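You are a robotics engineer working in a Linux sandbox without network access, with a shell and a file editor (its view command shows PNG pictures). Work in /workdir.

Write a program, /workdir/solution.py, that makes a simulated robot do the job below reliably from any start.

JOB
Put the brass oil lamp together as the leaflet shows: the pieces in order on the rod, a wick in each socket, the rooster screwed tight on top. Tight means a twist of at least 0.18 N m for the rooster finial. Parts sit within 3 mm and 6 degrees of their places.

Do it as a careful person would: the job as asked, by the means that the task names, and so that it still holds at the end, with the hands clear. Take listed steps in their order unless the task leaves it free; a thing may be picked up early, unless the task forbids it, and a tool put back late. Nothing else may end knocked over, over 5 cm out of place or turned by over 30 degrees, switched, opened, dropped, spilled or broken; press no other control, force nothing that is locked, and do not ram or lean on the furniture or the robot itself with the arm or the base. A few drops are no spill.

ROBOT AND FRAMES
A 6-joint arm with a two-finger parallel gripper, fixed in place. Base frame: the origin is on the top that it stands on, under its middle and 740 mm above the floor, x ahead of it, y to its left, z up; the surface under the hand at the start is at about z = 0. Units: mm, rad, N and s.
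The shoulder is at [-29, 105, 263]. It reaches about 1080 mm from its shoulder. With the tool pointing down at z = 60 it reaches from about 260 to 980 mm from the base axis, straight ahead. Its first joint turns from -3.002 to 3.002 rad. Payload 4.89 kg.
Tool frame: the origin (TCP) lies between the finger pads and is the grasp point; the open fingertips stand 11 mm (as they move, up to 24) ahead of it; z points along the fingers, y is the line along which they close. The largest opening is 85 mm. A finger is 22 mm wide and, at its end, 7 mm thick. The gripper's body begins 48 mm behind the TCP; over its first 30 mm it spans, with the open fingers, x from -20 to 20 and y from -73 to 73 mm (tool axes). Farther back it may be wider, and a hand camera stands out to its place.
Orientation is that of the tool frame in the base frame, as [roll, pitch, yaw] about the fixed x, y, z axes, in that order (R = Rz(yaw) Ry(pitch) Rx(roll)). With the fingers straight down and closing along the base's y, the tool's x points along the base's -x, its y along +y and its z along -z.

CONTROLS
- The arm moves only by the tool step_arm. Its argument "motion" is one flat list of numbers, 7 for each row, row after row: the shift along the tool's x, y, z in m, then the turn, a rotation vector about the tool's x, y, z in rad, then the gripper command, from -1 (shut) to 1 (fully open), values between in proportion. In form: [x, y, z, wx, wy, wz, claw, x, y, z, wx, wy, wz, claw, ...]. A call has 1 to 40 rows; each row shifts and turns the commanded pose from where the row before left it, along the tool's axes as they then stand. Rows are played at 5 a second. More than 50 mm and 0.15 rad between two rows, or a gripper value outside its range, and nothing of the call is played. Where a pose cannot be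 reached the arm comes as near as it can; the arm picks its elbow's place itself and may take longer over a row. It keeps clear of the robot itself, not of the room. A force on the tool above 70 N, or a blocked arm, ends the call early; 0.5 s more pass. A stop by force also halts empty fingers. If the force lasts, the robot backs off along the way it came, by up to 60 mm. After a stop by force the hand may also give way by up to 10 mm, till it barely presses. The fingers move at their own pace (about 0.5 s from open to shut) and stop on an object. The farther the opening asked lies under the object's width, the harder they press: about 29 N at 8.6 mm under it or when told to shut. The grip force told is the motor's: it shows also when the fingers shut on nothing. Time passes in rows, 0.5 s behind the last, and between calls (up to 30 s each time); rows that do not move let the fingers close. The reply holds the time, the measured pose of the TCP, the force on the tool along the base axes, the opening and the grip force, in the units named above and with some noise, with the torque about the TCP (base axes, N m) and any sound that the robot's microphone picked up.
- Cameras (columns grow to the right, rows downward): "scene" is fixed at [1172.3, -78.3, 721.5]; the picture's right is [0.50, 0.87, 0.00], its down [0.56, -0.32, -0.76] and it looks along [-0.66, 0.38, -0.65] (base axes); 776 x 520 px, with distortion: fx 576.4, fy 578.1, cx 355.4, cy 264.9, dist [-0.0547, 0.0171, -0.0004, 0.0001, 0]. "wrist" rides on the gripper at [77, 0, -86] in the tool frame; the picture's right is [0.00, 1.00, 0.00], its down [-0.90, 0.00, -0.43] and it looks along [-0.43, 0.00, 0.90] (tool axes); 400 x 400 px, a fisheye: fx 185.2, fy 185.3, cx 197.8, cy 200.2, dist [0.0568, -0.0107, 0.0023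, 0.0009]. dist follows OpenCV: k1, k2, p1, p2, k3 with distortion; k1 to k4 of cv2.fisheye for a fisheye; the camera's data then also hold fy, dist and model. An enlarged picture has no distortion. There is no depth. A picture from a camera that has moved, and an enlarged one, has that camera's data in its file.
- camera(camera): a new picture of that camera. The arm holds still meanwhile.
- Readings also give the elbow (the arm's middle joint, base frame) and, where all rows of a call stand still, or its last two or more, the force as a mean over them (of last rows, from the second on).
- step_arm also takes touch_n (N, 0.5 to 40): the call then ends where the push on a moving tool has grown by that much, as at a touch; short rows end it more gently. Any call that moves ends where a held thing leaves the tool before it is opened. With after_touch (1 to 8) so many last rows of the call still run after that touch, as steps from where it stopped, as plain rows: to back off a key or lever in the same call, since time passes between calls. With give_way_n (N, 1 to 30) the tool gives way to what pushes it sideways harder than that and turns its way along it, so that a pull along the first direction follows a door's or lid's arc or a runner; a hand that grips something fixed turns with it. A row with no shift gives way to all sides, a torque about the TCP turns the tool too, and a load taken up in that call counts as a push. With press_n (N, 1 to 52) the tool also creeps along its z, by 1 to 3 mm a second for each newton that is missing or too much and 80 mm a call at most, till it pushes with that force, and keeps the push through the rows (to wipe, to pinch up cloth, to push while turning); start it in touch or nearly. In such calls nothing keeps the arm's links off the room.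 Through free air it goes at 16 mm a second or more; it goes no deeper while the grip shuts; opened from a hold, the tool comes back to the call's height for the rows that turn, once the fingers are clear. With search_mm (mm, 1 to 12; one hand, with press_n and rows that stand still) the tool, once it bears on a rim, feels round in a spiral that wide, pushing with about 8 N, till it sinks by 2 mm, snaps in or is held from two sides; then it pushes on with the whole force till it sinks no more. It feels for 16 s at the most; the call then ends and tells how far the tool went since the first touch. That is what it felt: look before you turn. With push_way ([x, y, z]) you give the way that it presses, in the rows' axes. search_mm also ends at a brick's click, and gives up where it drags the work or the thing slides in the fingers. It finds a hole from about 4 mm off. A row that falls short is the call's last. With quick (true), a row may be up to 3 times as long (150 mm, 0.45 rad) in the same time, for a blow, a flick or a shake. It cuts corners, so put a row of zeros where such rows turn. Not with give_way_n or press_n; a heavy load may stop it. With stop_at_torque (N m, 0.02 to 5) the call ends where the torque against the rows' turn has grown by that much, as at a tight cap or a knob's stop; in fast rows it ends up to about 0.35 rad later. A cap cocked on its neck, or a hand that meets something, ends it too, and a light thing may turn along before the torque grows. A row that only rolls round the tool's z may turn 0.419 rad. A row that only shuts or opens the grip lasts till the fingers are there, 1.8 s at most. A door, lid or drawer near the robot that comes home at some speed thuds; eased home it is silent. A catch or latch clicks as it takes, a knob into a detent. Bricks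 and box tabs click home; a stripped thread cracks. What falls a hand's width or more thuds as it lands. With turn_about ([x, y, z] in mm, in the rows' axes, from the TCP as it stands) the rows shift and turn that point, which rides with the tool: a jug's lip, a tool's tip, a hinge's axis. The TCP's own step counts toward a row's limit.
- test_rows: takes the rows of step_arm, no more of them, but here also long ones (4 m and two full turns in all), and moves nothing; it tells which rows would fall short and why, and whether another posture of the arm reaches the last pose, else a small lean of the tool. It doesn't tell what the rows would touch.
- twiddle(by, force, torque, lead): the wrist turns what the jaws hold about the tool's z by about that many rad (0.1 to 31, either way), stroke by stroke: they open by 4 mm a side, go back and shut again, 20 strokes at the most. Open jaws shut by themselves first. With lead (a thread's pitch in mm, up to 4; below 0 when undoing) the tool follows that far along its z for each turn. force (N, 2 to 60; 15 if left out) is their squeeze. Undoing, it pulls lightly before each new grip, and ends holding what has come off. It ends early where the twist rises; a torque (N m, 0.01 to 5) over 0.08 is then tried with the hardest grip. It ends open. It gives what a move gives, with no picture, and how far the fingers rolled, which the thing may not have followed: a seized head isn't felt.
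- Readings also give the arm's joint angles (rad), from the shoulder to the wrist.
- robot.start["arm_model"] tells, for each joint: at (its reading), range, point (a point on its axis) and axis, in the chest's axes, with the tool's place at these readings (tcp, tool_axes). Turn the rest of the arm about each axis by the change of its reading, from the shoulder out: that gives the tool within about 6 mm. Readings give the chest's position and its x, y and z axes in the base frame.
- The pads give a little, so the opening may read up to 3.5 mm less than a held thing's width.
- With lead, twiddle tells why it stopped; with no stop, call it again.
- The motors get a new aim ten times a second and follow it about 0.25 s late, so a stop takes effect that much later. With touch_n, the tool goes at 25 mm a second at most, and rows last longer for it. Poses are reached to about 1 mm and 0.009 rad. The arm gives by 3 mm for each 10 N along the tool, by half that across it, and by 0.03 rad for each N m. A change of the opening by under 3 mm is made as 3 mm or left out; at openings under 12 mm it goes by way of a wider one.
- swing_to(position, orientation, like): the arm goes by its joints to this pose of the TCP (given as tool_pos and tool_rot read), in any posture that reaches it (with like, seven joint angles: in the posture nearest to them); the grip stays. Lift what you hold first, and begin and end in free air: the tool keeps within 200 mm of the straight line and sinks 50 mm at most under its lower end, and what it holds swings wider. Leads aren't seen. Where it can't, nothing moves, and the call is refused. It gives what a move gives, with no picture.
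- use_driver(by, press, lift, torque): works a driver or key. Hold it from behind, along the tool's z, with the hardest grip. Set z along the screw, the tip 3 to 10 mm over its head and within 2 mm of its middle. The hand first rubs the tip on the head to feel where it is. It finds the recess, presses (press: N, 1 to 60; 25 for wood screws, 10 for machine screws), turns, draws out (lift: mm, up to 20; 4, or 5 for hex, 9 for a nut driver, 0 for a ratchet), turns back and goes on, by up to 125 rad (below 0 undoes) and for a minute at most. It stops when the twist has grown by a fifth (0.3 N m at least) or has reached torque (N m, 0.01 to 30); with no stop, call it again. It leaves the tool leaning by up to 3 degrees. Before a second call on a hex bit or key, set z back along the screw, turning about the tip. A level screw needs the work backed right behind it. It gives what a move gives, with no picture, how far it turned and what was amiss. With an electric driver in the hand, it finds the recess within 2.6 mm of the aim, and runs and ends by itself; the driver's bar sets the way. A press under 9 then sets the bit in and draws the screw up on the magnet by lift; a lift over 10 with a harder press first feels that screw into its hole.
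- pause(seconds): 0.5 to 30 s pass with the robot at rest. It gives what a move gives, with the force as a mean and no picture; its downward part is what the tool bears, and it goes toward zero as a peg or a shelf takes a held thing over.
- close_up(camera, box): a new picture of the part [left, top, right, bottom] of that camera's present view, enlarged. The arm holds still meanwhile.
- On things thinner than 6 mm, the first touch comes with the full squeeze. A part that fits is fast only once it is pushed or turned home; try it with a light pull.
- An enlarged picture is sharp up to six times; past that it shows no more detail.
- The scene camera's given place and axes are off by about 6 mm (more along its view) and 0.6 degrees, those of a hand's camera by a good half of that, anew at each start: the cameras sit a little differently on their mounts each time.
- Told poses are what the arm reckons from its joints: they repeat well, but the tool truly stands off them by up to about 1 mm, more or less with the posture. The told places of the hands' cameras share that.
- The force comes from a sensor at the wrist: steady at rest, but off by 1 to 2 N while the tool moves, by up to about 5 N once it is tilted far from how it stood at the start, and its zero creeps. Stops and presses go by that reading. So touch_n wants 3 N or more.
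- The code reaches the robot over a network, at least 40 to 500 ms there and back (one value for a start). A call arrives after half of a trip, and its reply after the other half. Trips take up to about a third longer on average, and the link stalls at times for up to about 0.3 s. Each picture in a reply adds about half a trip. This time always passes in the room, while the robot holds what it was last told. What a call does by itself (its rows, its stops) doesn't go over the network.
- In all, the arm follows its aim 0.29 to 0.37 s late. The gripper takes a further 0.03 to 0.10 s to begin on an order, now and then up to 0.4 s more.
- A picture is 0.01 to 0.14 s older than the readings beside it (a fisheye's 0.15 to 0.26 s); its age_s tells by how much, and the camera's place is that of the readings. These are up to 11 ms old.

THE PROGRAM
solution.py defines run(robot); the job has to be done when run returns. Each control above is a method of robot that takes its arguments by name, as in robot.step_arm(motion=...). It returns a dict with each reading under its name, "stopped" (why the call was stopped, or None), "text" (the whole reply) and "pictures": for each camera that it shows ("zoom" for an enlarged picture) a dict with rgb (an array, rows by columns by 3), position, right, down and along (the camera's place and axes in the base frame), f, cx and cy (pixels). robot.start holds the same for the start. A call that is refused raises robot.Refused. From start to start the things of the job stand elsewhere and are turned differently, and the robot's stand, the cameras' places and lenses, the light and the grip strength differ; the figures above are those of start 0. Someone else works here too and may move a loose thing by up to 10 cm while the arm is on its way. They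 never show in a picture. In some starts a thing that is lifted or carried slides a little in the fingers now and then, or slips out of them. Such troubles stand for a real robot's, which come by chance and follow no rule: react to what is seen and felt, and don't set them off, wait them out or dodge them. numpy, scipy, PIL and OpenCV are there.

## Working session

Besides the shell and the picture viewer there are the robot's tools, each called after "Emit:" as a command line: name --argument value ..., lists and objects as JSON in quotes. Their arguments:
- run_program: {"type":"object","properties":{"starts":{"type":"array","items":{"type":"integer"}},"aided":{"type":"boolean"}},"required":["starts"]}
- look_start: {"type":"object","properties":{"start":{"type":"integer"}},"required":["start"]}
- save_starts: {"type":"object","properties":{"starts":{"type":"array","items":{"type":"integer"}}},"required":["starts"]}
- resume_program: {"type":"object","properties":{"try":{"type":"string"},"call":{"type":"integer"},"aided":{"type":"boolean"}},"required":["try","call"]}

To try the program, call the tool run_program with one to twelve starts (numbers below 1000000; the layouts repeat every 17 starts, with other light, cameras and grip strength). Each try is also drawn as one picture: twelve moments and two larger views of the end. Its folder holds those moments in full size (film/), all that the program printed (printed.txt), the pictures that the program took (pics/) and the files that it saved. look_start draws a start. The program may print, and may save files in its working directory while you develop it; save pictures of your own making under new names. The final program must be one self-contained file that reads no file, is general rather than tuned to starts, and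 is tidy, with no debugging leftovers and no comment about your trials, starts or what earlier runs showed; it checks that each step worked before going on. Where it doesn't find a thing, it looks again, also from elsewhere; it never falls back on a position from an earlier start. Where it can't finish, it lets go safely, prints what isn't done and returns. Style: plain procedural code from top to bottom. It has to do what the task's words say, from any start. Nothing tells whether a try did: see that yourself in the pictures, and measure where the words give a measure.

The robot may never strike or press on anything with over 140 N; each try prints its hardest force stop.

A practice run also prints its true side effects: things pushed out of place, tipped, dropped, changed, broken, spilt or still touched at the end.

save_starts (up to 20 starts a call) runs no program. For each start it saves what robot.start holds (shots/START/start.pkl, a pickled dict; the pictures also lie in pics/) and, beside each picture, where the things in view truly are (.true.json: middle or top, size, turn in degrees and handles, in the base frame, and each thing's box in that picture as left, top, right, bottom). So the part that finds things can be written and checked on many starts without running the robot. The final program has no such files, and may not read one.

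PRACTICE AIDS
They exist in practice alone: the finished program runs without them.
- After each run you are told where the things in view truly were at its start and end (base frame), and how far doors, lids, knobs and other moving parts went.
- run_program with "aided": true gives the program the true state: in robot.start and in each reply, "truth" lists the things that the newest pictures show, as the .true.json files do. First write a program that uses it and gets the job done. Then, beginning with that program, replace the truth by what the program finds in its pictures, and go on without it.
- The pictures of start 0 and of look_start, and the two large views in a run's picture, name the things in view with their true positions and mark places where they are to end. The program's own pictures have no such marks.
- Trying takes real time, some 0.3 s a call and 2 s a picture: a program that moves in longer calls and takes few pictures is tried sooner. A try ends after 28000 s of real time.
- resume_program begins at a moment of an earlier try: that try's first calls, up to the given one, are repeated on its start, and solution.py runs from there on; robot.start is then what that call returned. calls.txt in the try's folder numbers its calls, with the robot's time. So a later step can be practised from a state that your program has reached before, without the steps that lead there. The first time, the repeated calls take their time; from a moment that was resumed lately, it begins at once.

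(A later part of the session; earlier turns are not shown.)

```bash
cd /workdir && cat src/f_move.py src/z_run.py
```

```text
# ---------------------------------------------------------------- planning

def obstacles(ignore=None):
    """Upright cylinders [x, y, radius, top] round all that stands in the hand's way."""
    return STAND + job.rack + [cylinder for thing in job.things if thing is not ignore for cylinder in thing.cylinders]


def load_balls():
    """Balls in the tool frame that cover what the hand holds."""
    if job.held is None:
        return np.empty((0, 4))
    points = np.vstack(job.held.parts)
    points = points[np.unique(np.round(points / 18), axis=0, return_index=True)[1]]
    return np.column_stack([points, np.full(len(points), 4.0)])


def gaps(poses, opening, cylinders):
    """For each pose, the gaps of the robot's balls to things, wall, table and itself; very negative out of reach."""
    middles, radii, joints = robot_balls(poses, opening, load_balls())
    to_things = np.full(middles.shape[:2], 500.0)
    for x, y, radius, top in cylinders:
        across, over = np.hypot(middles[..., 0] - x, middles[..., 1] - y) - radius, middles[..., 2] - top
        gap = np.where((across > 0) & (over > 0), np.hypot(across, over), np.maximum(across, over))
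        to_things = np.minimum(to_things, gap)
    to_table = (middles[..., 2] - radii)[:, 16:len(hand_balls(opening))] + 8
    to_arm = upper_arm_gap(middles[:, :-16], joints) - radii[:-16]
    reached = ((joints > JOINT_LOW) & (joints < JOINT_HIGH)).all(1, keepdims=True)
    return np.where(reached, np.hstack([to_things - radii, wall_gap(middles) - radii, to_table, to_arm]), -500.0)


def upper_arm_gap(points, joints):
    """How far each row of points keeps from the shoulder and the upper arm, for a row of joint angles each."""
    ahead, pitch = heading(joints[:, :1]), joints[:, 1:2, None]
    along = ahead * np.sin(pitch) + UP * np.cos(pitch)
    out = points - np.r_[BASE_AXIS, SHOULDER_HEIGHT] - SIDE_OFFSET * np.cross(UP, ahead)
    return np.linalg.norm(out - along * np.clip((out * along).sum(2, keepdims=True), 0, UPPER_ARM), axis=2) - 92


def wall_gap(points):
    """How far points keep from the wall, and from the leaflet that leans toward it."""
    cell = np.clip((points[..., :2] + MAP_SPAN) / MAP_CELL, 0, len(job.wall_gap) - 1).astype(int)
    out, height = points @ job.wall_normal, points[..., 2]
    to_face = (out - job.leaflet_front) * np.cos(LEAFLET_LEAN) + height * np.sin(LEAFLET_LEAN)
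    beside, over = job.wall_gap[cell[..., 0], cell[..., 1]], np.maximum(to_face, height - LEAFLET_HEIGHT)
    both = (beside > 0) & (over > 0) & (out < job.leaflet_front)
    return np.minimum(np.where(both, np.hypot(beside, over), np.maximum(beside, over)), out - job.wall_front) - 15


def merits(options, opening, cylinders):
    """For each list of poses, the room that it leaves, less a little for an awkward turn or a strong tilt."""
    options = np.array(options)
    if job.held:
        drawn_back = options[:, [-1, -1]]
        drawn_back[..., :3] += np.outer([0, 60], UP) - BACK_OFF * tool_axes(drawn_back)[..., 2]
        options = np.hstack([options, drawn_back])
    room = gaps(options.reshape(-1, 5), opening, cylinders).min(1).reshape(options.shape[:2]).min(1)
    awkward = np.abs(wrap(options[:, 0, 3] - azimuth_of(BASE_AXIS - options[:, 0, :2])))
    awkward += 15 * (np.abs(options[:, 0, 4]) - np.abs(options[:, 0, 4]).min())
    merit = np.minimum(room, 20) + np.clip(room - 20, 0, 40) / 10 + 12 - awkward
    for pose in job.failed_grips:
        offsets = options[:, -1] - pose
        merit[(np.linalg.norm(offsets[:, :3], axis=1) < 25) & (np.abs(wrap(offsets[:, 3])) < 0.6) & (merit > 0)] /= 3
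    return np.where(room > 0, merit, room)


def choose(options, opening, cylinders, purpose):
    """The best of several lists of poses."""
    merit = merits(options, opening, cylinders)
    if merit.max() < -4:
        raise Trouble(f'the hand has no room to {purpose}')
    return np.array(options[merit.argmax()])


def to_polar(pose):
    """Distance and bearing from the first joint's axis, height, the wrist's turn and the tilt."""
    out = pose[:2] - BASE_AXIS
    bearing, first_joint = azimuth_of(out), solve_arm(pose[None])[0][0, 0]
    turn = wrap(pose[3] - first_joint - np.pi) + wrap(first_joint - bearing)
    return np.array([np.linalg.norm(out), bearing, pose[2], turn, pose[4]])


def sweep(corners):
    """Closely spaced poses along a way given by polar corners."""
    points = [corners[0][None]]
    for a, b in zip(corners, corners[1:]):
        step = b - a
        length = np.linalg.norm([step[0], max(a[0], b[0]) * step[1], step[2]])
        count = int(np.ceil(max(length / 36, np.hypot(step[1] + step[3], step[4]) / 0.12) - 1e-6))
        points.append(np.linspace(a, b, 2 * count + 1)[1:])
    far, bearing, height, turn, tilt = np.vstack(points).T
    return np.column_stack([BASE_AXIS + far[:, None] * heading(bearing)[:, :2], height, bearing + np.pi + turn, tilt])


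def ways_between(first, last):
    """Lists of polar corners: up, across and down, straight or by a detour, the shortest first."""
    chance = np.random.default_rng(0)
    ways = []
    for height in (100, 150, 210, 290, 350, 420):
        leave, arrive = first.copy(), last.copy()
        leave[2], arrive[2] = max(first[2], height), max(last[2], height)
        ways.append([first, leave, arrive, last])
        for detour in range(36):
            shares = np.sort(chance.choice([0, 0, 0.5, 1, 1], (1 + detour % 2, 5)), 0)
            vias = leave + (arrive - leave) * shares
            if detour > 8:
                vias[:, 0] = chance.choice([300, 380, 460, 560, 680, 800])
                vias[:, 1] += chance.normal(0, 0.15)
            ways.append([first, leave, *vias, arrive, last])
    return sorted(ways, key=lambda way: np.linalg.norm(np.diff(way, axis=0) * [1, 500, 1.3, 150, 150], axis=1).sum())


def with_side_steps(ways):
    """The ways with a level step before they rise and after they sink, for where there is no room overhead."""
    chance = np.random.default_rng(0)
    for first, leave, *vias, arrive, last in 3 * ways:
        out, back = chance.normal(0, [40, 0.15, 0, 0.5, 0.15], (2, 5)) * chance.choice([0, 1, 1], (2, 1))
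        yield [first, first + out, leave + out, *vias, arrive + back, last + back, last]


def find_way(start, goal, opening):
    """Poses along a short, low way that keeps clear of everything, or None."""
    cylinders = obstacles()
    start_gap, goal_gap = gaps(np.array([start, goal]), opening, cylinders)
    plain = ways_between(to_polar(start), to_polar(goal))
    for margin, side_steps in ((28, False), (14, False), (20, True), (6, False), (8, True)):
        for corners in with_side_steps(plain) if side_steps else plain:
            way = sweep(corners)
            from_start = np.linalg.norm(way[:, :2] - start[:2], axis=1, keepdims=True)
            to_goal = np.linalg.norm(way[:, :2] - goal[:2], axis=1, keepdims=True)
            wanted = np.minimum(margin, np.minimum(start_gap + 0.1 * from_start, goal_gap + 0.1 * to_goal) - 3)
            if all((gaps(way[k::4], opening, cylinders) >= wanted[k::4]).all() for k in range(min(4, len(way)))):
                return way[2::2] if len(way) > 1 else way
    return None


# ---------------------------------------------------------------- moving

def note(reply):
    job.reply = reply
    job.place = np.array(reply['tool_pos'], float)
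    job.axes = Rotation.from_euler('xyz', reply['tool_rot']).as_matrix()
    job.width = reply['gripper_width']
    job.force = np.array(reply.get('mean force', reply['contact_force']), float)


def pose_of(place, axes):
    azimuth = azimuth_of(axes[:, 1]) + np.pi / 2
    return np.r_[place, azimuth, np.arctan2(-axes[:, 2] @ heading(azimuth), -axes[2, 2])]


def here():
    """The pose that the hand is in."""
    return pose_of(job.place, job.axes)


def aimed():
    """The pose that the hand was last told to go to; the next row counts from it."""
    return pose_of(job.aim_place, job.aim_axes)


def send(poses, stops):
    """Make one call with a row for each pose, and keep track of the aim.  Tells whether it ran to its end."""
    place, axes, rows = job.aim_place, job.aim_axes, []
    for pose in poses:
        turn = Rotation.from_matrix(axes.T @ tool_axes(pose)).as_rotvec()
        rows += [*(axes.T @ (pose[:3] - place) / 1000), *turn, 2 * job.opening / FULL_OPENING - 1]
        place, axes = pose[:3], tool_axes(pose)
    note(job.robot.step_arm(motion=[float(value) for value in rows], **stops))
    if "row's line" in (job.reply['stopped'] or ''):
        way = place - job.aim_place
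        place, axes = place + way * ((job.place - place) @ way) / max(way @ way, 1.0), job.axes
    elif job.reply['stopped']:
        place, axes = job.place, job.axes
    astray = np.linalg.norm(job.place - place) > 12 or Rotation.from_matrix(job.axes.T @ axes).magnitude() > 0.06
    job.aim_place, job.aim_axes = (job.place, job.axes) if astray else (place, axes)
    return not (job.reply['stopped'] or astray)


def play(poses, opening=None, rest=2, **stops):
    """Run the hand through the poses and rest for some rows.  Tells whether it got to the last pose."""
    job.opening = job.opening if opening is None else opening
    poses = np.vstack([poses, np.tile(poses[-1], (rest, 1))])
    for first in range(0, len(poses), 40):
        arrived = send(poses[first:first + 40], stops)
        if job.held and job.width < job.least_width:
            name, job.held = job.held.kind.name, None
            job.may_lie.add(name)
            raise Dropped(f'the {name} has slipped out of the fingers')
        if not arrived:
            return False
    return True


def grip(opening):
    """Move the fingers while the arm holds still."""
    job.opening = min(opening, FULL_OPENING)
    note(job.robot.step_arm(motion=2 * ([0.0] * 6 + [float(2 * job.opening / FULL_OPENING - 1)])))


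def slide(goal, opening=None, step=36.0, **stops):
    """Go straight to a pose."""
    way = goal - aimed()
    way[3] = wrap(way[3])
    count = int(max(np.linalg.norm(way[:3]) / step, np.linalg.norm(way[3:]) / 0.12)) + 1
    return play(np.linspace(aimed(), aimed() + way, count + 1)[1:], opening, **stops)


def move_by(shift, **how):
    return slide(shifted(aimed(), shift), **how)


def travel(goal, opening=None):
    """Go to a pose by a way that keeps clear."""
    width = max(job.width, job.opening if opening is None else opening)
    way = find_way(here(), goal, width)
    if way is None:
        raise Trouble('there is no free way for the arm')
    if not play(way, opening):
        raise Trouble(f"the arm did not get where it was sent ({job.reply['stopped']})")
    if np.linalg.norm(job.place - job.aim_place) > 3:
        job.aim_place = job.place


def settle(goal, point, way_in, opening=None, **stops):
    """Come to a pose from a shift away, in stages that take out the arm's error at a point of the tool."""
    bias = np.zeros(5)
    for share in (1.0, 0.45, 0.15, 0.0):
        stage = shifted(goal, share * way_in)
        if not slide(stage + bias, opening, **stops):
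            return None
        bias[4] += stage[4] - here()[4]
        bias[:3] += stage[:3] + tool_axes(stage) @ point - job.place - job.axes @ point
    return bias


# ---------------------------------------------------------------- the job

def begin(robot):
    """Set up what the program knows, from the readings and pictures of the start."""
    job.robot, job.wrist = robot, robot.start['pictures']['wrist']
    note(robot.start)
    job.aim_place, job.aim_axes, job.opening = job.place, job.axes, FULL_OPENING
    job.told_place = job.wrist_place = job.axes.T @ (job.wrist['position'] - job.place)
    job.told_axes = job.wrist_axes = job.axes.T @ camera_axes(job.wrist)
    job.scene_turn, job.table_hues = np.eye(3), {'scene': [], 'wrist': []}
    job.things, job.rack, job.failed_grips, job.held = [], [], [], None
    job.wall = job.table = np.zeros((2 * MAP_SPAN // MAP_CELL,) * 2, np.uint8)
    job.wall_gap, job.table_middle = np.full(job.wall.shape, 500.0), job.place * [1, 1, 0]
    job.wall_normal, job.wall_front, job.leaflet_front = np.zeros(3), -MAP_SPAN, MAP_SPAN
    job.lamp_kind, job.lamp_yaw, job.loose_kinds = FOOT, 0.0, list(KINDS)
    job.may_lie = {ROOSTER.name}
    job.lost_at_lamp = job.wicks_in_doubt = job.calibrated = job.foot_moved = False


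def lift_hand():
    """Lift the hand high.  An arm that is turned as far as the stand's pole swings a little away from it."""
    far, bearing = to_polar(here())[:2]
    if solve_arm(here()[None])[0][0, 0] < -1.8:
        bearing += 0.12
    slide(np.r_[BASE_AXIS + far * heading(bearing)[:2], 400, here()[3:]])


def look_round():
    """Find the things, and correct both cameras."""
    lift_hand()
    map_room()
    survey()
    job.calibrated = job.calibrated or calibrate_wrist(0.9)
    if not job.calibrated:
        travel(plan_look(lamp())[0][0])
        job.calibrated = calibrate_wrist(0.8)
    if not job.calibrated:
        raise Trouble('the hand camera does not show the finger pads')
    calibrate_scene()


def recover(trouble):
    """Get the hand clear after a step has gone wrong, and look round if something has fallen."""
    at_lamp = any(np.linalg.norm(thing.place[:2] - job.place[:2]) < 110 for thing in listed(job.lamp_kind))
    job.lost_at_lamp = job.lost_at_lamp or at_lamp and job.held is None
    job.wicks_in_doubt |= LARGE_DISH not in job.loose_kinds and (at_lamp or isinstance(trouble, Dropped))
    if isinstance(trouble, Dropped):
        grip(job.least_width + 17)
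    rise = ROD_TOP + 25 - held_at(here()).place[2] if job.held and at_lamp else np.clip(330 - job.place[2], 0, 60)
    move_by(max(rise, 0) * UP, step=10, touch_n=15)
    if job.held:
        put_down()
    if isinstance(trouble, Dropped):
        survey()


def attempt(step, *arguments):
    """Do a step, several times if need be; a refused call counts as trouble too.  Tells whether it worked."""
    trouble, job.lost_at_lamp = None, False
    for _ in range(8):
        try:
            if trouble:
                recover(trouble)
            step(*arguments)
            return True
        except (*MISHAPS, job.robot.Refused) as error:
            print(f'Trouble: {error}.')
            trouble = error
    attempt_to_rest(trouble)
    return False


def attempt_to_rest(trouble):
    """Put down what the hand holds and take the arm away."""
    for _ in range(3):
        try:
            recover(trouble)
            return park()
        except (*MISHAPS, job.robot.Refused) as error:
            trouble = error


def steps_of_job():
    pieces = [(f'put the {piece.name} on the rod', mount, piece) for piece in PIECES]
    wicks = [(f'stand a wick in socket {index + 1}', set_wick, index) for index in range(5)]
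    checks = [(f'see to the wick in socket {index + 1}', keep_wick, index) for index in range(5)]
    return [('find the parts', look_round), ('make room round the foot', make_room),
            *pieces[:3], *wicks, *pieces[3:5], *checks, *pieces[5:],
            ('start the rooster on the thread', start_rooster), ('screw the rooster down', run_rooster_down),
            ('turn the rooster tight', tighten_rooster), *checks, ('take the hand away', park)]


def run(robot):
    begin(robot)
    steps = steps_of_job()
    for number, (_, *step) in enumerate(steps):
        if not attempt(*step):
            print('Not done: ' + '; '.join(text for text, *_ in steps[number:]) + '.')
            return
    print('The lamp is assembled and the rooster is tight.')
```

```bash
cd /workdir && cat src/g_look.py
```

```text
# ---------------------------------------------------------------- looking round

def robot_mask(pic):
    """Where arm, hand and load may hide the room in a scene picture."""
    middles, radii, _ = robot_balls(here()[None], job.width, load_balls())
    mask = np.zeros(pic['brass'].shape, np.uint8)
    for middle, radius, pixel in zip(middles[0], radii, np.clip(project(pic, middles[0]), -4000, 4000)):
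        cv2.circle(mask, (int(pixel[0]), int(pixel[1])), int((1.2 * radius + 14) * pixels_per_mm(pic, middle)), 1, -1)
    return mask > 0


def contours(mask):
    """The outlines of a mask's patches, the largest first."""
    found = cv2.findContours(mask.astype(np.uint8), cv2.RETR_EXTERNAL, cv2.CHAIN_APPROX_NONE)[0]
    return sorted(found, key=cv2.contourArea, reverse=True)


def filled(pic, *outlines):
    return cv2.drawContours(np.zeros(pic['brass'].shape, np.uint8), outlines, -1, 1, -1)


def opened(mask, radius):
    """The mask without its specks and thin lines."""
    return cv2.morphologyEx(mask.astype(np.uint8), cv2.MORPH_OPEN, disc(radius))


def map_wall(pic, wall, table):
    """Add the masks of wall with leaflet and of the table to the map, and find the lines along which they meet."""
    steps = np.arange(-MAP_SPAN, MAP_SPAN, MAP_CELL) + MAP_CELL / 2
    cells = np.stack(np.meshgrid(steps, steps, [0.0], indexing='ij'), -1)[:, :, 0]
    pixels = project(pic, cells)
    job.wall = cv2.morphologyEx(job.wall | sample(wall, pixels), cv2.MORPH_CLOSE, disc(12))
    outside, inside = (cv2.distanceTransform(part, cv2.DIST_L2, 5) for part in (1 - job.wall, job.wall))
    job.wall_gap = MAP_CELL * (outside - inside)
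    job.table = job.table | sample(table, pixels) * in_picture(pic, pixels)
    edge, top = cells[(inside == 1) & (cv2.dilate(job.table, disc(2)) > 0)], cells[job.table > 0]
    if len(edge) > 40:
        normals = heading(np.radians(np.arange(0, 360, 0.5)))
        offsets, backs = normals @ edge.T, np.percentile(normals @ top.T, 0.2, axis=1)
        best = np.exp(-((offsets - backs[:, None] + 5) / 12) ** 2).sum(1).argmax()
        job.wall_normal, job.wall_front, job.table_middle = normals[best], backs[best], np.median(top, 0)
        front = offsets[best][np.abs(offsets[best] - job.wall_front - 220) < 100]
        job.leaflet_front = np.percentile(front, 80) + 8 if len(front) > 20 else job.wall_front + 320


def map_rack(pic, wood):
    """Cover the wick rack with cylinders."""
    rack = []
    for contour in contours(wood)[:4]:
        box = cv2.minAreaRect(on_plane(pic, contour[:, 0], 7)[:, :2].astype(np.float32))
        if 20 < min(box[1]) < 100 and max(box[1]) < 230:
            corners = np.roll(cv2.boxPoints(box), int(box[1][0] < box[1][1]), 0)
            ends = (corners[0] + corners[1]) / 2, (corners[2] + corners[3]) / 2
            rack += [(x, y, min(box[1]) / 2 + 3, 14) for x, y in np.linspace(*ends, 10)[1:-1]]
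            rack += [(x, y, 3, 14) for x, y in corners]
    job.rack = rack or job.rack


def map_room():
    """Take a scene picture, and note from it where table, wall, leaflet and wick rack are."""
    job.scene = prepared(job.robot.camera(camera='scene')['pictures']['scene'], 'scene')
    pic, free = job.scene, ~robot_mask(job.scene)
    pic['brass'] &= free
    bare, pale = (contours(opened(pic[colour] & free, 2)) for colour in ('bare', 'pale'))
    if not bare:
        raise Trouble('the scene camera does not show the table')
    least = cv2.contourArea(bare[0]) / 50
    bare, pale = ([patch for patch in patches if cv2.contourArea(patch) >= least] for patches in (bare, pale))
    map_wall(pic, filled(pic, *pale), filled(pic, *bare))
    map_rack(pic, pic['wood'] & free & filled(pic, cv2.convexHull(np.vstack(bare))))


def park():
    """Take the arm out of the scene camera's view, high above everything."""
    now = here()
    tilt = now[4] if job.held else 0.0
    bearings = np.clip(azimuth_of(job.table_middle[:2] - BASE_AXIS) + np.arange(-1.5, 1.6, 0.3), -1.5, 2.0)
    poses = np.array([np.r_[BASE_AXIS + far * heading(bearing)[:2], 400, bearing + np.pi, tilt]
                      for far in (380, 520, 640) for bearing in bearings])
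    middles, radii, _ = robot_balls(poses, job.width, load_balls())
    off_middle = np.linalg.norm(project(job.scene, middles) - [job.scene['cx'], job.scene['cy']], axis=2)
    sizes = (radii / np.linalg.norm(middles - job.scene['position'], axis=2)) ** 2
    cost = (sizes * np.exp(-(off_middle / 240) ** 2)).sum(1) + 1e-5 * np.linalg.norm(poses[:, :3] - now[:3], axis=1)
    cost[gaps(poses, job.width, obstacles()).min(1) < 20] += 100
    roomy = wall_gap(middles).min(1) > 150
    travel(poses[np.argmin(cost + ~roomy)])


def calibrate_wrist(needed):
    """Correct the hand camera's place by the finger pads, if the needed share of their edges can be made out."""
    pads = SimpleNamespace(solid=[], lines=pad_lines(job.width))
    pic = close_up('wrist', np.vstack(placed(pads.lines, job.place, job.axes)), 6)
    points, normals, _ = zip(*visible_edges(pic, pads, job.place, job.axes))
    points, normals = np.vstack(points)[::2], np.vstack(normals)[::2]
    sight = (job.place - pic['position']) / np.linalg.norm(job.place - pic['position'])
    steps = np.arange(-16, 16.1, 0.4)
    across = np.stack(np.meshgrid(steps, steps), -1).reshape(-1, 2) @ [pic['right'], np.cross(sight, pic['right'])]
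    trials = []
    for depth in range(-28, 29, 2):
        pixels = project(pic, points + across[:, None] + depth * sight)
        change = np.linalg.norm(sample(pic['smooth'], pixels + 1.5 * normals)
                                - sample(pic['smooth'], pixels - 1.5 * normals), axis=2)
        clearness = (change / (change + 25)).mean(1)
        trials.append((clearness.max(), across[clearness.argmax()] + depth * sight))
    freedom = freedom_of(3 * np.eye(3), [0.01 * sight])
    shifts = [shift for _, shift in sorted(trials, key=lambda trial: -trial[0])[:5]]
    place, axes, share = max((fit(pic, pads, job.place + shift, job.axes, freedom, 1.0) for shift in shifts),
                             key=lambda found: found[2])
    if share < needed:
        return False
    back = axes.T @ job.axes
    job.wrist_place = back @ (job.wrist_place - job.axes.T @ (place - job.place))
    job.wrist_axes = back @ job.wrist_axes
    return True


def evidence_of(pic):
    return (pic['brass'] - 0.6 * pic['bare'] - 0.4 * (pic['bare'] | pic['pale'] | pic['wood'])).astype(np.float32)


def patches_on_table(pic, brass):
    """The outlines of the brass patches that stand on the table within reach."""
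    patches = []
    for contour in contours(brass)[:60]:
        middle = on_plane(pic, contour[:, 0].mean(0), 12)
        scale, mask = pixels_per_mm(pic, middle), filled(pic, contour)
        around = (cv2.dilate(mask, disc(2 + 4 * scale)) > 0) & ~(pic['brass'] | pic['wood'])
        if (mask.sum() > 45 * scale ** 2 and np.linalg.norm(middle[:2]) < 1300 and wall_gap(middle) > -15
                and pic['bare'][around].sum() > 0.35 * around.sum()):
            patches.append(contour)
    return patches


def is_round(kind, axes):
    """Whether the thing looks the same however it is turned on the table."""
    return not kind.period and abs(axes[2, 2]) > 0.99


def is_propped(kind, axes):
    """Whether it is a dish that leans on something."""
    return kind.period == FIFTH and axes[2, 2] < 0.99999


def free_turns(kind, axes):
    """The axes round which a resting thing can be seen to have turned."""
    return np.eye(3)[0 if is_propped(kind, axes) else 3 if is_round(kind, axes) else 2:]


def tip_share(kind, place, axes):
    """How much of a wick's white tip the last close-up shows where it would be."""
    if kind is not WICK:
        return 0.0
    return max(share_of('pale', place + shift + WICK_TIP @ axes.T) for shift in [0, *ring(1.5, 0, 6)])


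def guesses(pic, evidence, pixels):
    """For each kind and way to rest, the place and axes in which its silhouette best covers a patch."""
    scale = pixels_per_mm(pic, on_plane(pic, pixels.mean(0), 12))
    span = np.ptp(pixels, axis=0).max() / scale / 2 + 4
    for kind in [job.lamp_kind, *job.loose_kinds]:
        for rest in kind.rests if kind.name in job.may_lie else kind.rests[:1]:
            matches, period = [], FIFTH if kind.period == FIFTH and not is_propped(kind, rest) else 2 * np.pi
            for yaw in [0] if is_round(kind, rest) else np.arange(0, period, FIFTH / 5):
                axes = turned(yaw * UP) @ rest
                points = kind.points @ axes.T
                middle = points.mean(0)
                spread = on_plane(pic, pixels, middle[2] - points[:, 2].min())
                place = (spread.min(0) + spread.max(0)) / 2 - middle
                if np.ptp(project(pic, place + points), axis=0).max() > 4 * span * scale:
                    break
                area, _, place = match(pic, evidence, kind, place, axes, span)
                matches.append((area + 50 * tip_share(kind, place, axes), place, kind, axes))
            yield from sorted(matches, key=lambda found: -found[0])[:1]


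def is_expected(thing):
    return any(old.kind is thing.kind and np.linalg.norm(old.middle - thing.middle) < 20 for old in job.things)


def recognise(pic, evidence, contour):
    """The thing that best explains a brass patch, or None.

    Some pieces look alike from straight above, so the hand camera leans to what was seen there before.
    """
    mask, things = filled(pic, contour) > 0, []
    for _, place, kind, axes in sorted(guesses(pic, evidence, contour[:, 0]), key=lambda found: -found[0])[:5]:
        _, agreement, place = match(pic, evidence, kind, place, axes, 10)
        sight = place - pic['position']
        freedom = freedom_of([*np.diag([4, 4, 0.3]), 0.01 * sight], 0.2 * free_turns(kind, axes))
        fitted, axes, share = fit(pic, kind, place, axes, freedom, 2.5 + np.ptp(kind.points[:, 0]) / 40)
        thing = make_thing(kind, fitted - sight * (fitted[2] + (kind.points @ axes[2]).min()) / sight[2], axes)
        thing.worth = share * max(agreement, 0) ** 0.5 * silhouette(pic, thing.parts)[mask].mean() ** 0.15
        thing.worth *= 1 + 0.4 * tip_share(kind, place, axes)
        things.append(thing)
    lean = 0.3 if pic['camera'] == 'wrist' else 0.0
    return max((thing for thing in things if thing.worth > 0.3),
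               key=lambda thing: thing.worth + lean * is_expected(thing), default=None)


def as_numbered(axes):
    """The lamp looks the same after a fifth of a turn: the axes that keep the numbering of its sockets."""
    return turned((job.lamp_yaw + wrap(azimuth_of(axes[:, 0]) - job.lamp_yaw, FIFTH)) * UP)


def wholly_in(pic, thing):
    return in_picture(pic, project(pic, np.vstack(thing.parts))).mean() > 0.95


def take_stock(pic):
    """Bring the list of things up to date from a close-up."""
    evidence, found = evidence_of(pic), []
    scale = pixels_per_mm(pic, on_plane(pic, np.array(pic['brass'].shape[::-1]) / 2, 0))
    brass = cv2.morphologyEx(pic['brass'].astype(np.uint8), cv2.MORPH_CLOSE, disc(2 * scale))
    if pic['camera'] == 'scene':
        brass[robot_mask(pic)] = 0
    forget_vanished(pic)
    for thing in job.things:
        if in_picture(pic, project(pic, thing.middle), -200) and not wholly_in(pic, thing):
            brass[cv2.dilate(silhouette(pic, thing.parts), disc(2 * scale)) > 0] = 0
    for _ in range(20):
        patches = patches_on_table(pic, opened(brass, 1.5 * scale))
        if not patches:
            break
        thing, mask = recognise(pic, evidence, patches[0]), filled(pic, patches[0])
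        if thing and wholly_in(pic, thing) and (thing.worth > 0.5 or in_picture(pic, patches[0], 2).all()):
            mask = cv2.dilate(silhouette(pic, thing.parts), disc(2 * scale))
            found.append(thing)
            if thing.kind is job.lamp_kind:
                thing.axes = as_numbered(thing.axes)
        brass[mask > 0], evidence[mask > 0] = 0, 0
    for thing in found:
        enter(thing)


def enter(new):
    """Put a thing on the list in place of what was thought to be there, unless that was seen better."""
    rivals = [old for old in job.things if np.linalg.norm(old.middle - new.middle) < 25
              or old.kind is new.kind and not old.worth and np.linalg.norm(old.middle - new.middle) < 130]
    if is_propped(new.kind, new.axes):
        rivals = [old for old in rivals if old.kind.period == FIFTH]
    if all(old.kind is new.kind or old.worth < new.worth + 0.2 for old in rivals):
        forget(*rivals)
        job.things.append(new)


def forget(*things):
    job.things = [thing for thing in job.things if not any(thing is gone for gone in things)]


def forget_vanished(pic):
    """Drop the things from the list in whose place the picture shows the bare table."""
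    for thing in job.things:
        mask = silhouette(pic, thing.parts) > 0
        if in_picture(pic, project(pic, thing.middle), 2) and mask.any() and pic['bare'][mask].mean() > 0.6:
            forget(thing)


def survey():
    """Find the things on the table with the scene camera."""
    park()
    map_room()
    forget_vanished(job.scene)
    patches = [on_plane(job.scene, contour[:, 0], 12) for contour in patches_on_table(job.scene, job.scene['brass'])]
    while patches:
        pic = close_up('scene', patches.pop(0), 55)
        take_stock(pic)
        patches = [points for points in patches if not in_picture(pic, project(pic, points), 25).all()]
```

```bash
cd /workdir && cat src/h_pick.py
```

```text
# ---------------------------------------------------------------- finding and taking

def listed(kind):
    return [thing for thing in job.things if thing.kind is kind]


def known(kind):
    return [thing for thing in listed(kind) if thing.worth > 0]


def doubt(*things):
    """The things have to be looked for again; till then the arm still keeps clear of their places."""
    for thing in things:
        thing.worth = 0.0


def lamp():
    return find(job.lamp_kind)


def look_from_above(spot):
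    """Look down on a spot of the table with the hand camera, if the arm can get there."""
    tilt = here()[4] if job.held else 0.3
    sight = np.array([77.0, 0.0, -86.0])
    options = [[pose_with(sight, spot + 60 * heading(azimuth) + 360 * UP, azimuth, tilt)] for azimuth in AZIMUTHS]
    if merits(options, job.width, obstacles()).max() > 10:
        travel(choose(options, job.width, obstacles(), 'look')[0])
        take_stock(close_up('wrist', spot[None], 200))


def find(kind):
    """The surest and nearest thing of a kind.  If none is known, look for it with the one camera and then the other."""
    if not known(kind):
        survey()
    if not known(kind) and len(job.may_lie) < len(KINDS):
        job.may_lie = {other.name for other in KINDS}
        survey()
    if not known(kind):
        steps = np.arange(-1100, 1101, 220.0)
        spots = [np.array([x, y, 0.0]) for x in steps for y in steps if 250 < np.hypot(x, y) < 1150]
        for spot in sorted(spots, key=lambda spot: np.linalg.norm(spot - job.table_middle))[:16]:
            if not known(kind) and wall_gap(spot) > 0:
                look_from_above(spot)
    if not known(kind):
        raise Trouble(f'no {kind.name} is to be seen')
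    return max(known(kind), key=lambda thing: thing.worth - np.linalg.norm(thing.place[:2] - job.place[:2]) / 2000)


def inspect(kind, plan):
    """Go over a thing and look until it is where it was thought to be.

    plan gives, for a thing, the poses from over it down to it and the fingers' opening.
    """
    for _ in range(6):
        thing = find(kind)
        doubt(thing)
        poses, opening = plan(thing)
        travel(poses[0], opening)
        take_stock(close_up('wrist', thing.middle[None], 110))
        seen = [new for new in known(kind) if np.linalg.norm(new.middle - thing.middle) < 12]
        if seen:
            return seen[0]
    raise Trouble(f'the hand camera does not find the {kind.name}')


def spun(kind, axes):
    """The axes, and for a dish also those of its other turns round its bore."""
    shares = (0, -0.2, 0.2, -0.4, 0.4) if kind.period == FIFTH else (0,)
    return [axes @ turned(share * FIFTH * UP) for share in shares]


def check_place(thing, slack=3.0, rise=0.2):
    """A thing as a close look with the hand camera shows it; its worth tells how clearly it does."""
    pic = close_up('wrist', np.vstack(thing.parts), 6 + slack)
    freedom = freedom_of(np.diag([2, 2, rise]), 0.1 * free_turns(thing.kind, thing.axes))
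    fits = [fit(pic, thing.kind, thing.place, axes, freedom, slack) for axes in spun(thing.kind, thing.axes)]
    best = max(fits, key=lambda found: found[2])
    if best[2] < 0.6:
        fits += [fit(pic, thing.kind, thing.place + shift, best[1], freedom, slack / 2) for shift in ring(slack, 0, 6)]
    return make_thing(thing.kind, *max(fits, key=lambda found: found[2]))


def check_held():
    """Look how the thing sits between the fingers now.  It counts as shifted only if that fits clearly better."""
    held = job.held
    pic = close_up('wrist', np.vstack(placed(held.parts, job.place, job.axes)), 8)
    x, y, z = job.axes.T
    place, axes = job.place + job.axes @ held.place, job.axes @ held.axes
    sight = (place - pic['position']) / np.linalg.norm(place - pic['position'])
    best = fit(pic, held.kind, place, axes, freedom_of([y, np.cross(sight, y)]), 1.2)
    freedom = freedom_of([3 * x, 0.5 * y, 3 * z], [0.02 * x, 0.1 * y, 0.02 * z, 0.1 * axes[:, 2]])
    starts = [(place, axes, 2)] + [(place, other, 6) for other in spun(held.kind, axes)]
    if best[2] < 0.5:
        pads = job.place + (fingertip_reach(job.width) - 8) * z
        swings = [turned(angle * y) for angle in (-0.4, -0.2, 0.2, 0.4)]
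        starts += [(pads + swing @ (place - pads), swing @ axes, 4) for swing in swings]
        starts += [(place - drop * UP, axes, 4) for drop in (4, 8, 12)]
    fits = [best] + [fit(pic, held.kind, *start, freedom, slack) for *start, slack in starts]
    doubts = [0.1 + 0.01 * np.linalg.norm((new - place)[:2]) + 0.5 * np.linalg.norm((new_axes - axes)[:, 2])
              for new, new_axes, _ in fits[1:]]
    place, axes, share = fits[np.argmax([found[2] - doubt for found, doubt in zip(fits, [0, *doubts])])]
    if share < 0.3:
        held.worth = 0.0
        raise Trouble(f'the {held.kind.name} does not sit in the fingers as it should')
    job.held = make_thing(held.kind, job.axes.T @ (place - job.place), job.axes.T @ axes)


def stands(thing):
    return thing.axes[2, 2] > 0.9 or is_propped(thing.kind, thing.axes)


def lean_toward(thing, azimuth):
    """The angle by which a propped dish leans toward an azimuth; 0 for other things."""
    return np.arcsin(heading(azimuth) @ thing.axes[:, 2] * is_propped(thing.kind, thing.axes))


def grip_width(thing):
    return (thing.kind.grip if stands(thing) else thing.kind.lying_grip)[0]


def with_rises(pose):
    return np.array([shifted(pose, rise * UP) for rise in RISES])


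def grip_poses(thing, azimuth, tilt):
    """Poses down to the grip of a standing thing.  A tilted hand takes it with the pads' low corners."""
    width, height = thing.kind.grip
    side = np.clip(2.3 * tilt, -0.8, 0.8)
    height += 10.5 * (1 - abs(side)) * abs(np.sin(tilt))
    corner = thing.place + height * thing.axes[:, 2]
    return with_rises(pose_with(pad_corner(width, side), corner, azimuth, tilt + lean_toward(thing, azimuth)))


def grip_azimuths(thing):
    """The sides from which the fingers can close on a thing."""
    if is_round(thing.kind, thing.axes) or stands(thing) and thing.kind is not ROOSTER:
        return AZIMUTHS[np.abs(lean_toward(thing, AZIMUTHS + np.pi / 2)) < 0.065]
    return azimuth_of(thing.axes[:, 0 if stands(thing) else 2]) + np.array([0, np.pi])


def grip_options(thing, tilts):
    """Lists of poses down to a grip from which the thing can be held upright."""
    if stands(thing):
        return [grip_poses(thing, azimuth, tilt) for tilt in tilts for azimuth in grip_azimuths(thing)]
    width, along, under = thing.kind.lying_grip
    corner = thing.place + along * thing.axes[:, 2] - under * thing.axes[:, 1] * thing.axes[2, 1]
    corner[2] = max(corner[2], 2.0)
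    toward_top = AZIMUTHS if is_round(thing.kind, thing.axes) else grip_azimuths(thing)[:1]
    return [with_rises(pose_with(pad_corner(width), corner, azimuth, LEAN)) for azimuth in toward_top]


def fetch_options(thing):
    """Lists of poses down to any grip that will do to bring the thing to a better place."""
    if stands(thing):
        return grip_options(thing, FETCH_TILTS)
    width, along, under = thing.kind.lying_grip
    middle, options = thing.place + (along - under) * thing.axes[:, 2], []
    for tilt in FETCH_TILTS:
        height = max(middle[2], 2 + 9 * np.cos(tilt) + 10.5 * abs(np.sin(tilt)))
        options += [with_rises(pose_with(pad_corner(width, 0) - 9 * UP, np.r_[middle[:2], height], azimuth, tilt))
                    for azimuth in grip_azimuths(thing)]
    return options


def plan_grip(thing, tilts):
    """The best poses from over a thing down to its grip, and the fingers' opening."""
    opening, cylinders, options = grip_width(thing) + 16, obstacles(thing), grip_options(thing, tilts)
    merit = merits(options, opening, cylinders).max()
    if merit < 16 and merits(fetch_options(thing), opening, cylinders).max() > merit + 6 * (merit > 0):
        options = fetch_options(thing)
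    return choose(options, opening, cylinders, f'take the {thing.kind.name}'), opening


def go_down_to(thing, poses, opening):
    """From over a thing, bring the open fingers down to the last of the poses.  Gives the arm's bias there."""
    travel(poses[0], opening)
    slide(poses[-3], touch_n=TOUCH)
    bias = None if job.reply['stopped'] else settle(poses[-1], pad_corner(opening), RISES[-2] * UP, touch_n=TOUCH)
    doubt(thing)
    if bias is None:
        job.failed_grips.append(poses[-1])
        raise Trouble(f'the hand met something on its way down to the {thing.kind.name}')
    return bias


def grasp(thing, poses, opening):
    """Take hold of a thing and lift it a little.  If it then hangs badly in the fingers, set it straight back."""
    name, width = thing.kind.name, grip_width(thing)
    bias = go_down_to(thing, poses, opening)
    seen = check_place(thing, rise=1.0 if thing.kind.period == FIFTH else 0.2)
    if seen.worth < 0.3:
        raise Trouble(f'the {name} is not between the open fingers')
    goal = shifted(poses[-1], (seen.place - thing.place) * [1, 1, 0])
    if np.linalg.norm(goal - poses[-1]) > 0.7:
        slide(goal + bias, touch_n=TOUCH)
    place, axes = job.axes.T @ (seen.place - job.place), job.axes.T @ seen.axes
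    grip(SHUT)
    if abs(job.width - width + 1) > 4:
        width = job.width
        grip(opening)
        raise Trouble(f'the fingers closed to {width:.0f} mm on the {name}')
    axes = turned(np.cross(axes[:, 2], axes[:, 2] * [1, 0, 1])) @ axes
    job.held, job.least_width = make_thing(thing.kind, place * [1, 0, 1], axes), job.width - 5
    job.taken_tilt = poses[-1, 4] - lean_toward(thing, poses[-1, 3])
    move_by(22 * UP, step=8)
    try:
        check_held()
    except Trouble:
        move_by(-23 * UP, step=1.5, touch_n=4)
        let_go()
        raise
    forget(thing)


def upright_pose(place, azimuth):
    """The pose in which the held thing stands upright on a place."""
    axis = job.held.axes[:, 2]
    return pose_with(job.held.place, place, azimuth, np.arctan2(-axis[0], -axis[2]))


def let_go():
    """Open the fingers a little and draw them back along their length."""
    job.held = None
    grip(job.width + 12)
    move_by(-BACK_OFF * job.axes[:, 2], step=12)


def resting_pose(spot, azimuth, tilt):
    """The pose in which the held thing, or else the fingers, just reach the table at a spot."""
    pose = pose_with(job.held.middle, spot, azimuth, tilt)
    points = np.vstack([*job.held.parts, pad_corner(job.width, 1), pad_corner(job.width, -1)])
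    return shifted(pose, -(pose[2] + (points @ tool_axes(pose)[2]).min()) * UP)


def free_spots():
    """Spots on the table that the scene camera has seen empty, the nearest first."""
    steps = np.arange(-800, 801, 40.0)
    spots = np.stack(np.meshgrid(steps, steps, [0.0]), -1).reshape(-1, 3)
    pixels = project(job.scene, spots[:, None] + ring(45, 0, 8))
    free = (sample(job.scene['bare'].astype(np.uint8), pixels) > 0).all(1) & in_picture(job.scene, pixels, 10).all(1)
    far = np.linalg.norm(spots[:, :2] - BASE_AXIS, axis=1)
    free &= (far > 380) & (far < 760) & (wall_gap(spots) > 150)
    for x, y, radius, top in obstacles():
        free &= np.hypot(spots[:, 0] - x, spots[:, 1] - y) > radius + 70 + min(top, 150) / 2
    return sorted(spots[free], key=lambda spot: np.linalg.norm(spot[:2] - job.place[:2]))


def held_at(pose):
    """The held thing as it would be with the hand in a pose."""
    axes = tool_axes(pose)
    return make_thing(job.held.kind, pose[:3] + axes @ job.held.place, axes @ job.held.axes)


def plan_put_down(tilt):
    """A free spot and the poses down to it, such that the hand has room to take the thing again."""
    opening, cylinders, spots = job.width + 16, obstacles(), free_spots()
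    for needed, spot in [(22, spot) for spot in spots[::3]] + [(12, spot) for spot in spots]:
        options = [with_rises(resting_pose(spot, azimuth, tilt)) for azimuth in AZIMUTHS[::2]]
        elbows = solve_arm(np.array(options)[:, -1])[0][:, 2]
        merit = merits(options, opening, cylinders) * (elbows > BENT_ELBOW)
        for k in np.argsort(-merit)[:(merit > needed).sum()]:
            thing = held_at(options[k][-1])
            held, job.held = job.held, None
            again, job.held = merits(grip_options(thing, thing.kind.tilts[:1]), opening, cylinders).max(), held
            if again > needed:
                return spot, options[k]
    raise Trouble(f'there is no free spot for the {job.held.kind.name}')


def tilt_to_rest():
    """The hand's tilt in which the held thing comes to rest upright, or else on its side, or else as it lay."""
    upright = upright_pose(np.zeros(3), 0.0)[4]
    if abs(wrap(upright - job.taken_tilt)) < 0.9:
        return upright
    tilts = [upright + np.arccos(rest[2, 2]) for rest in job.held.kind.rests if job.taken_tilt == LEAN]
    return next((max(tilt, LOW_TILT) for tilt in tilts if LOW_TILT - 0.7 < tilt < LEAN), job.taken_tilt)


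def put_down():
    """Set the held thing on a free spot of the table."""
    spot, poses = plan_put_down(tilt_to_rest())
    tilt = poses[0, 4]
    travel(poses[1])
    slide(poses[2])
    if stands(held_at(poses[2])) and job.held.worth:
        check_held()
        tilt = np.clip(upright_pose(spot, 0.0)[4], -1.15, 0.85)
    goal = resting_pose(spot, poses[0][3], tilt)
    slide(shifted(goal, 12 * UP), step=10, touch_n=TOUCH)
    slide(shifted(goal, -12 * UP), step=1.5, touch_n=4)
    job.things.append(held_at(here()))
    let_go()


def draw_clear():
    """Take the held thing out from under the rim of the lamp's dish."""
    thing = held_at(here())
    points = np.vstack(thing.parts)
    for stand in listed(job.lamp_kind):
        short = max(radius + 8 - np.linalg.norm(points[:, :2] - (x, y), axis=1).min()
                    for x, y, radius, top in stand.cylinders if top > points[:, 2].min())
        if short > 0:
            move_by(short * heading(azimuth_of(thing.middle - stand.place)), step=8, touch_n=TOUCH)


def is_stranded(thing):
    """Whether a thing lies so that the hand cannot come at it along its axis."""
    if stands(thing):
        return False
    options = grip_options(thing, ()) + fetch_options(thing)
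    return merits(options, grip_width(thing) + 16, obstacles(thing)).max() < -4


def plan_pinch(thing):
    """Poses down to where the fingers can pinch a lying thing from any side, and their opening."""
    opening = min(2 * np.linalg.norm((np.vstack(thing.parts) - thing.middle)[:, :2], axis=1).max() + 12, FULL_OPENING)
    corner = np.r_[thing.middle[:2], 3]
    options = [with_rises(pose_with(pad_corner(opening - 25, np.sign(tilt)), corner, azimuth, tilt))
               for tilt in FETCH_TILTS[::2] for azimuth in AZIMUTHS]
    return choose(options, opening, obstacles(thing), f'reach the {thing.kind.name}'), opening


def pinch(thing):
    """Take hold of a stranded thing from any side and lift it a little.  It may turn between the fingers."""
    poses, opening = plan_pinch(thing)
    go_down_to(thing, poses, opening)
    grip(SHUT)
    if job.width < 9:
        grip(opening)
        raise Trouble(f'the fingers closed beside the {thing.kind.name}')
    job.held = make_thing(thing.kind, job.axes.T @ (thing.place - job.place), job.axes.T @ thing.axes, 0.0)
    job.least_width, job.taken_tilt = job.width / 2, poses[-1, 4]
    forget(thing)
    move_by(22 * UP, step=4)


def pick_up(kind, tilts):
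    """Take a thing of the kind as it stands upright; one that lies or is hard to get at is first moved."""
    for _ in range(6):
        if job.held:
            put_down()
        if is_stranded(find(kind)):
            pinch(inspect(kind, plan_pinch))
            draw_clear()
            continue
        thing = inspect(kind, lambda seen: plan_grip(seen, tilts))
        grasp(thing, *plan_grip(thing, tilts))
        draw_clear()
        if stands(thing) and np.isclose(tilts, job.taken_tilt).any():
            return
    raise Trouble(f'the {kind.name} does not stay upright')
```

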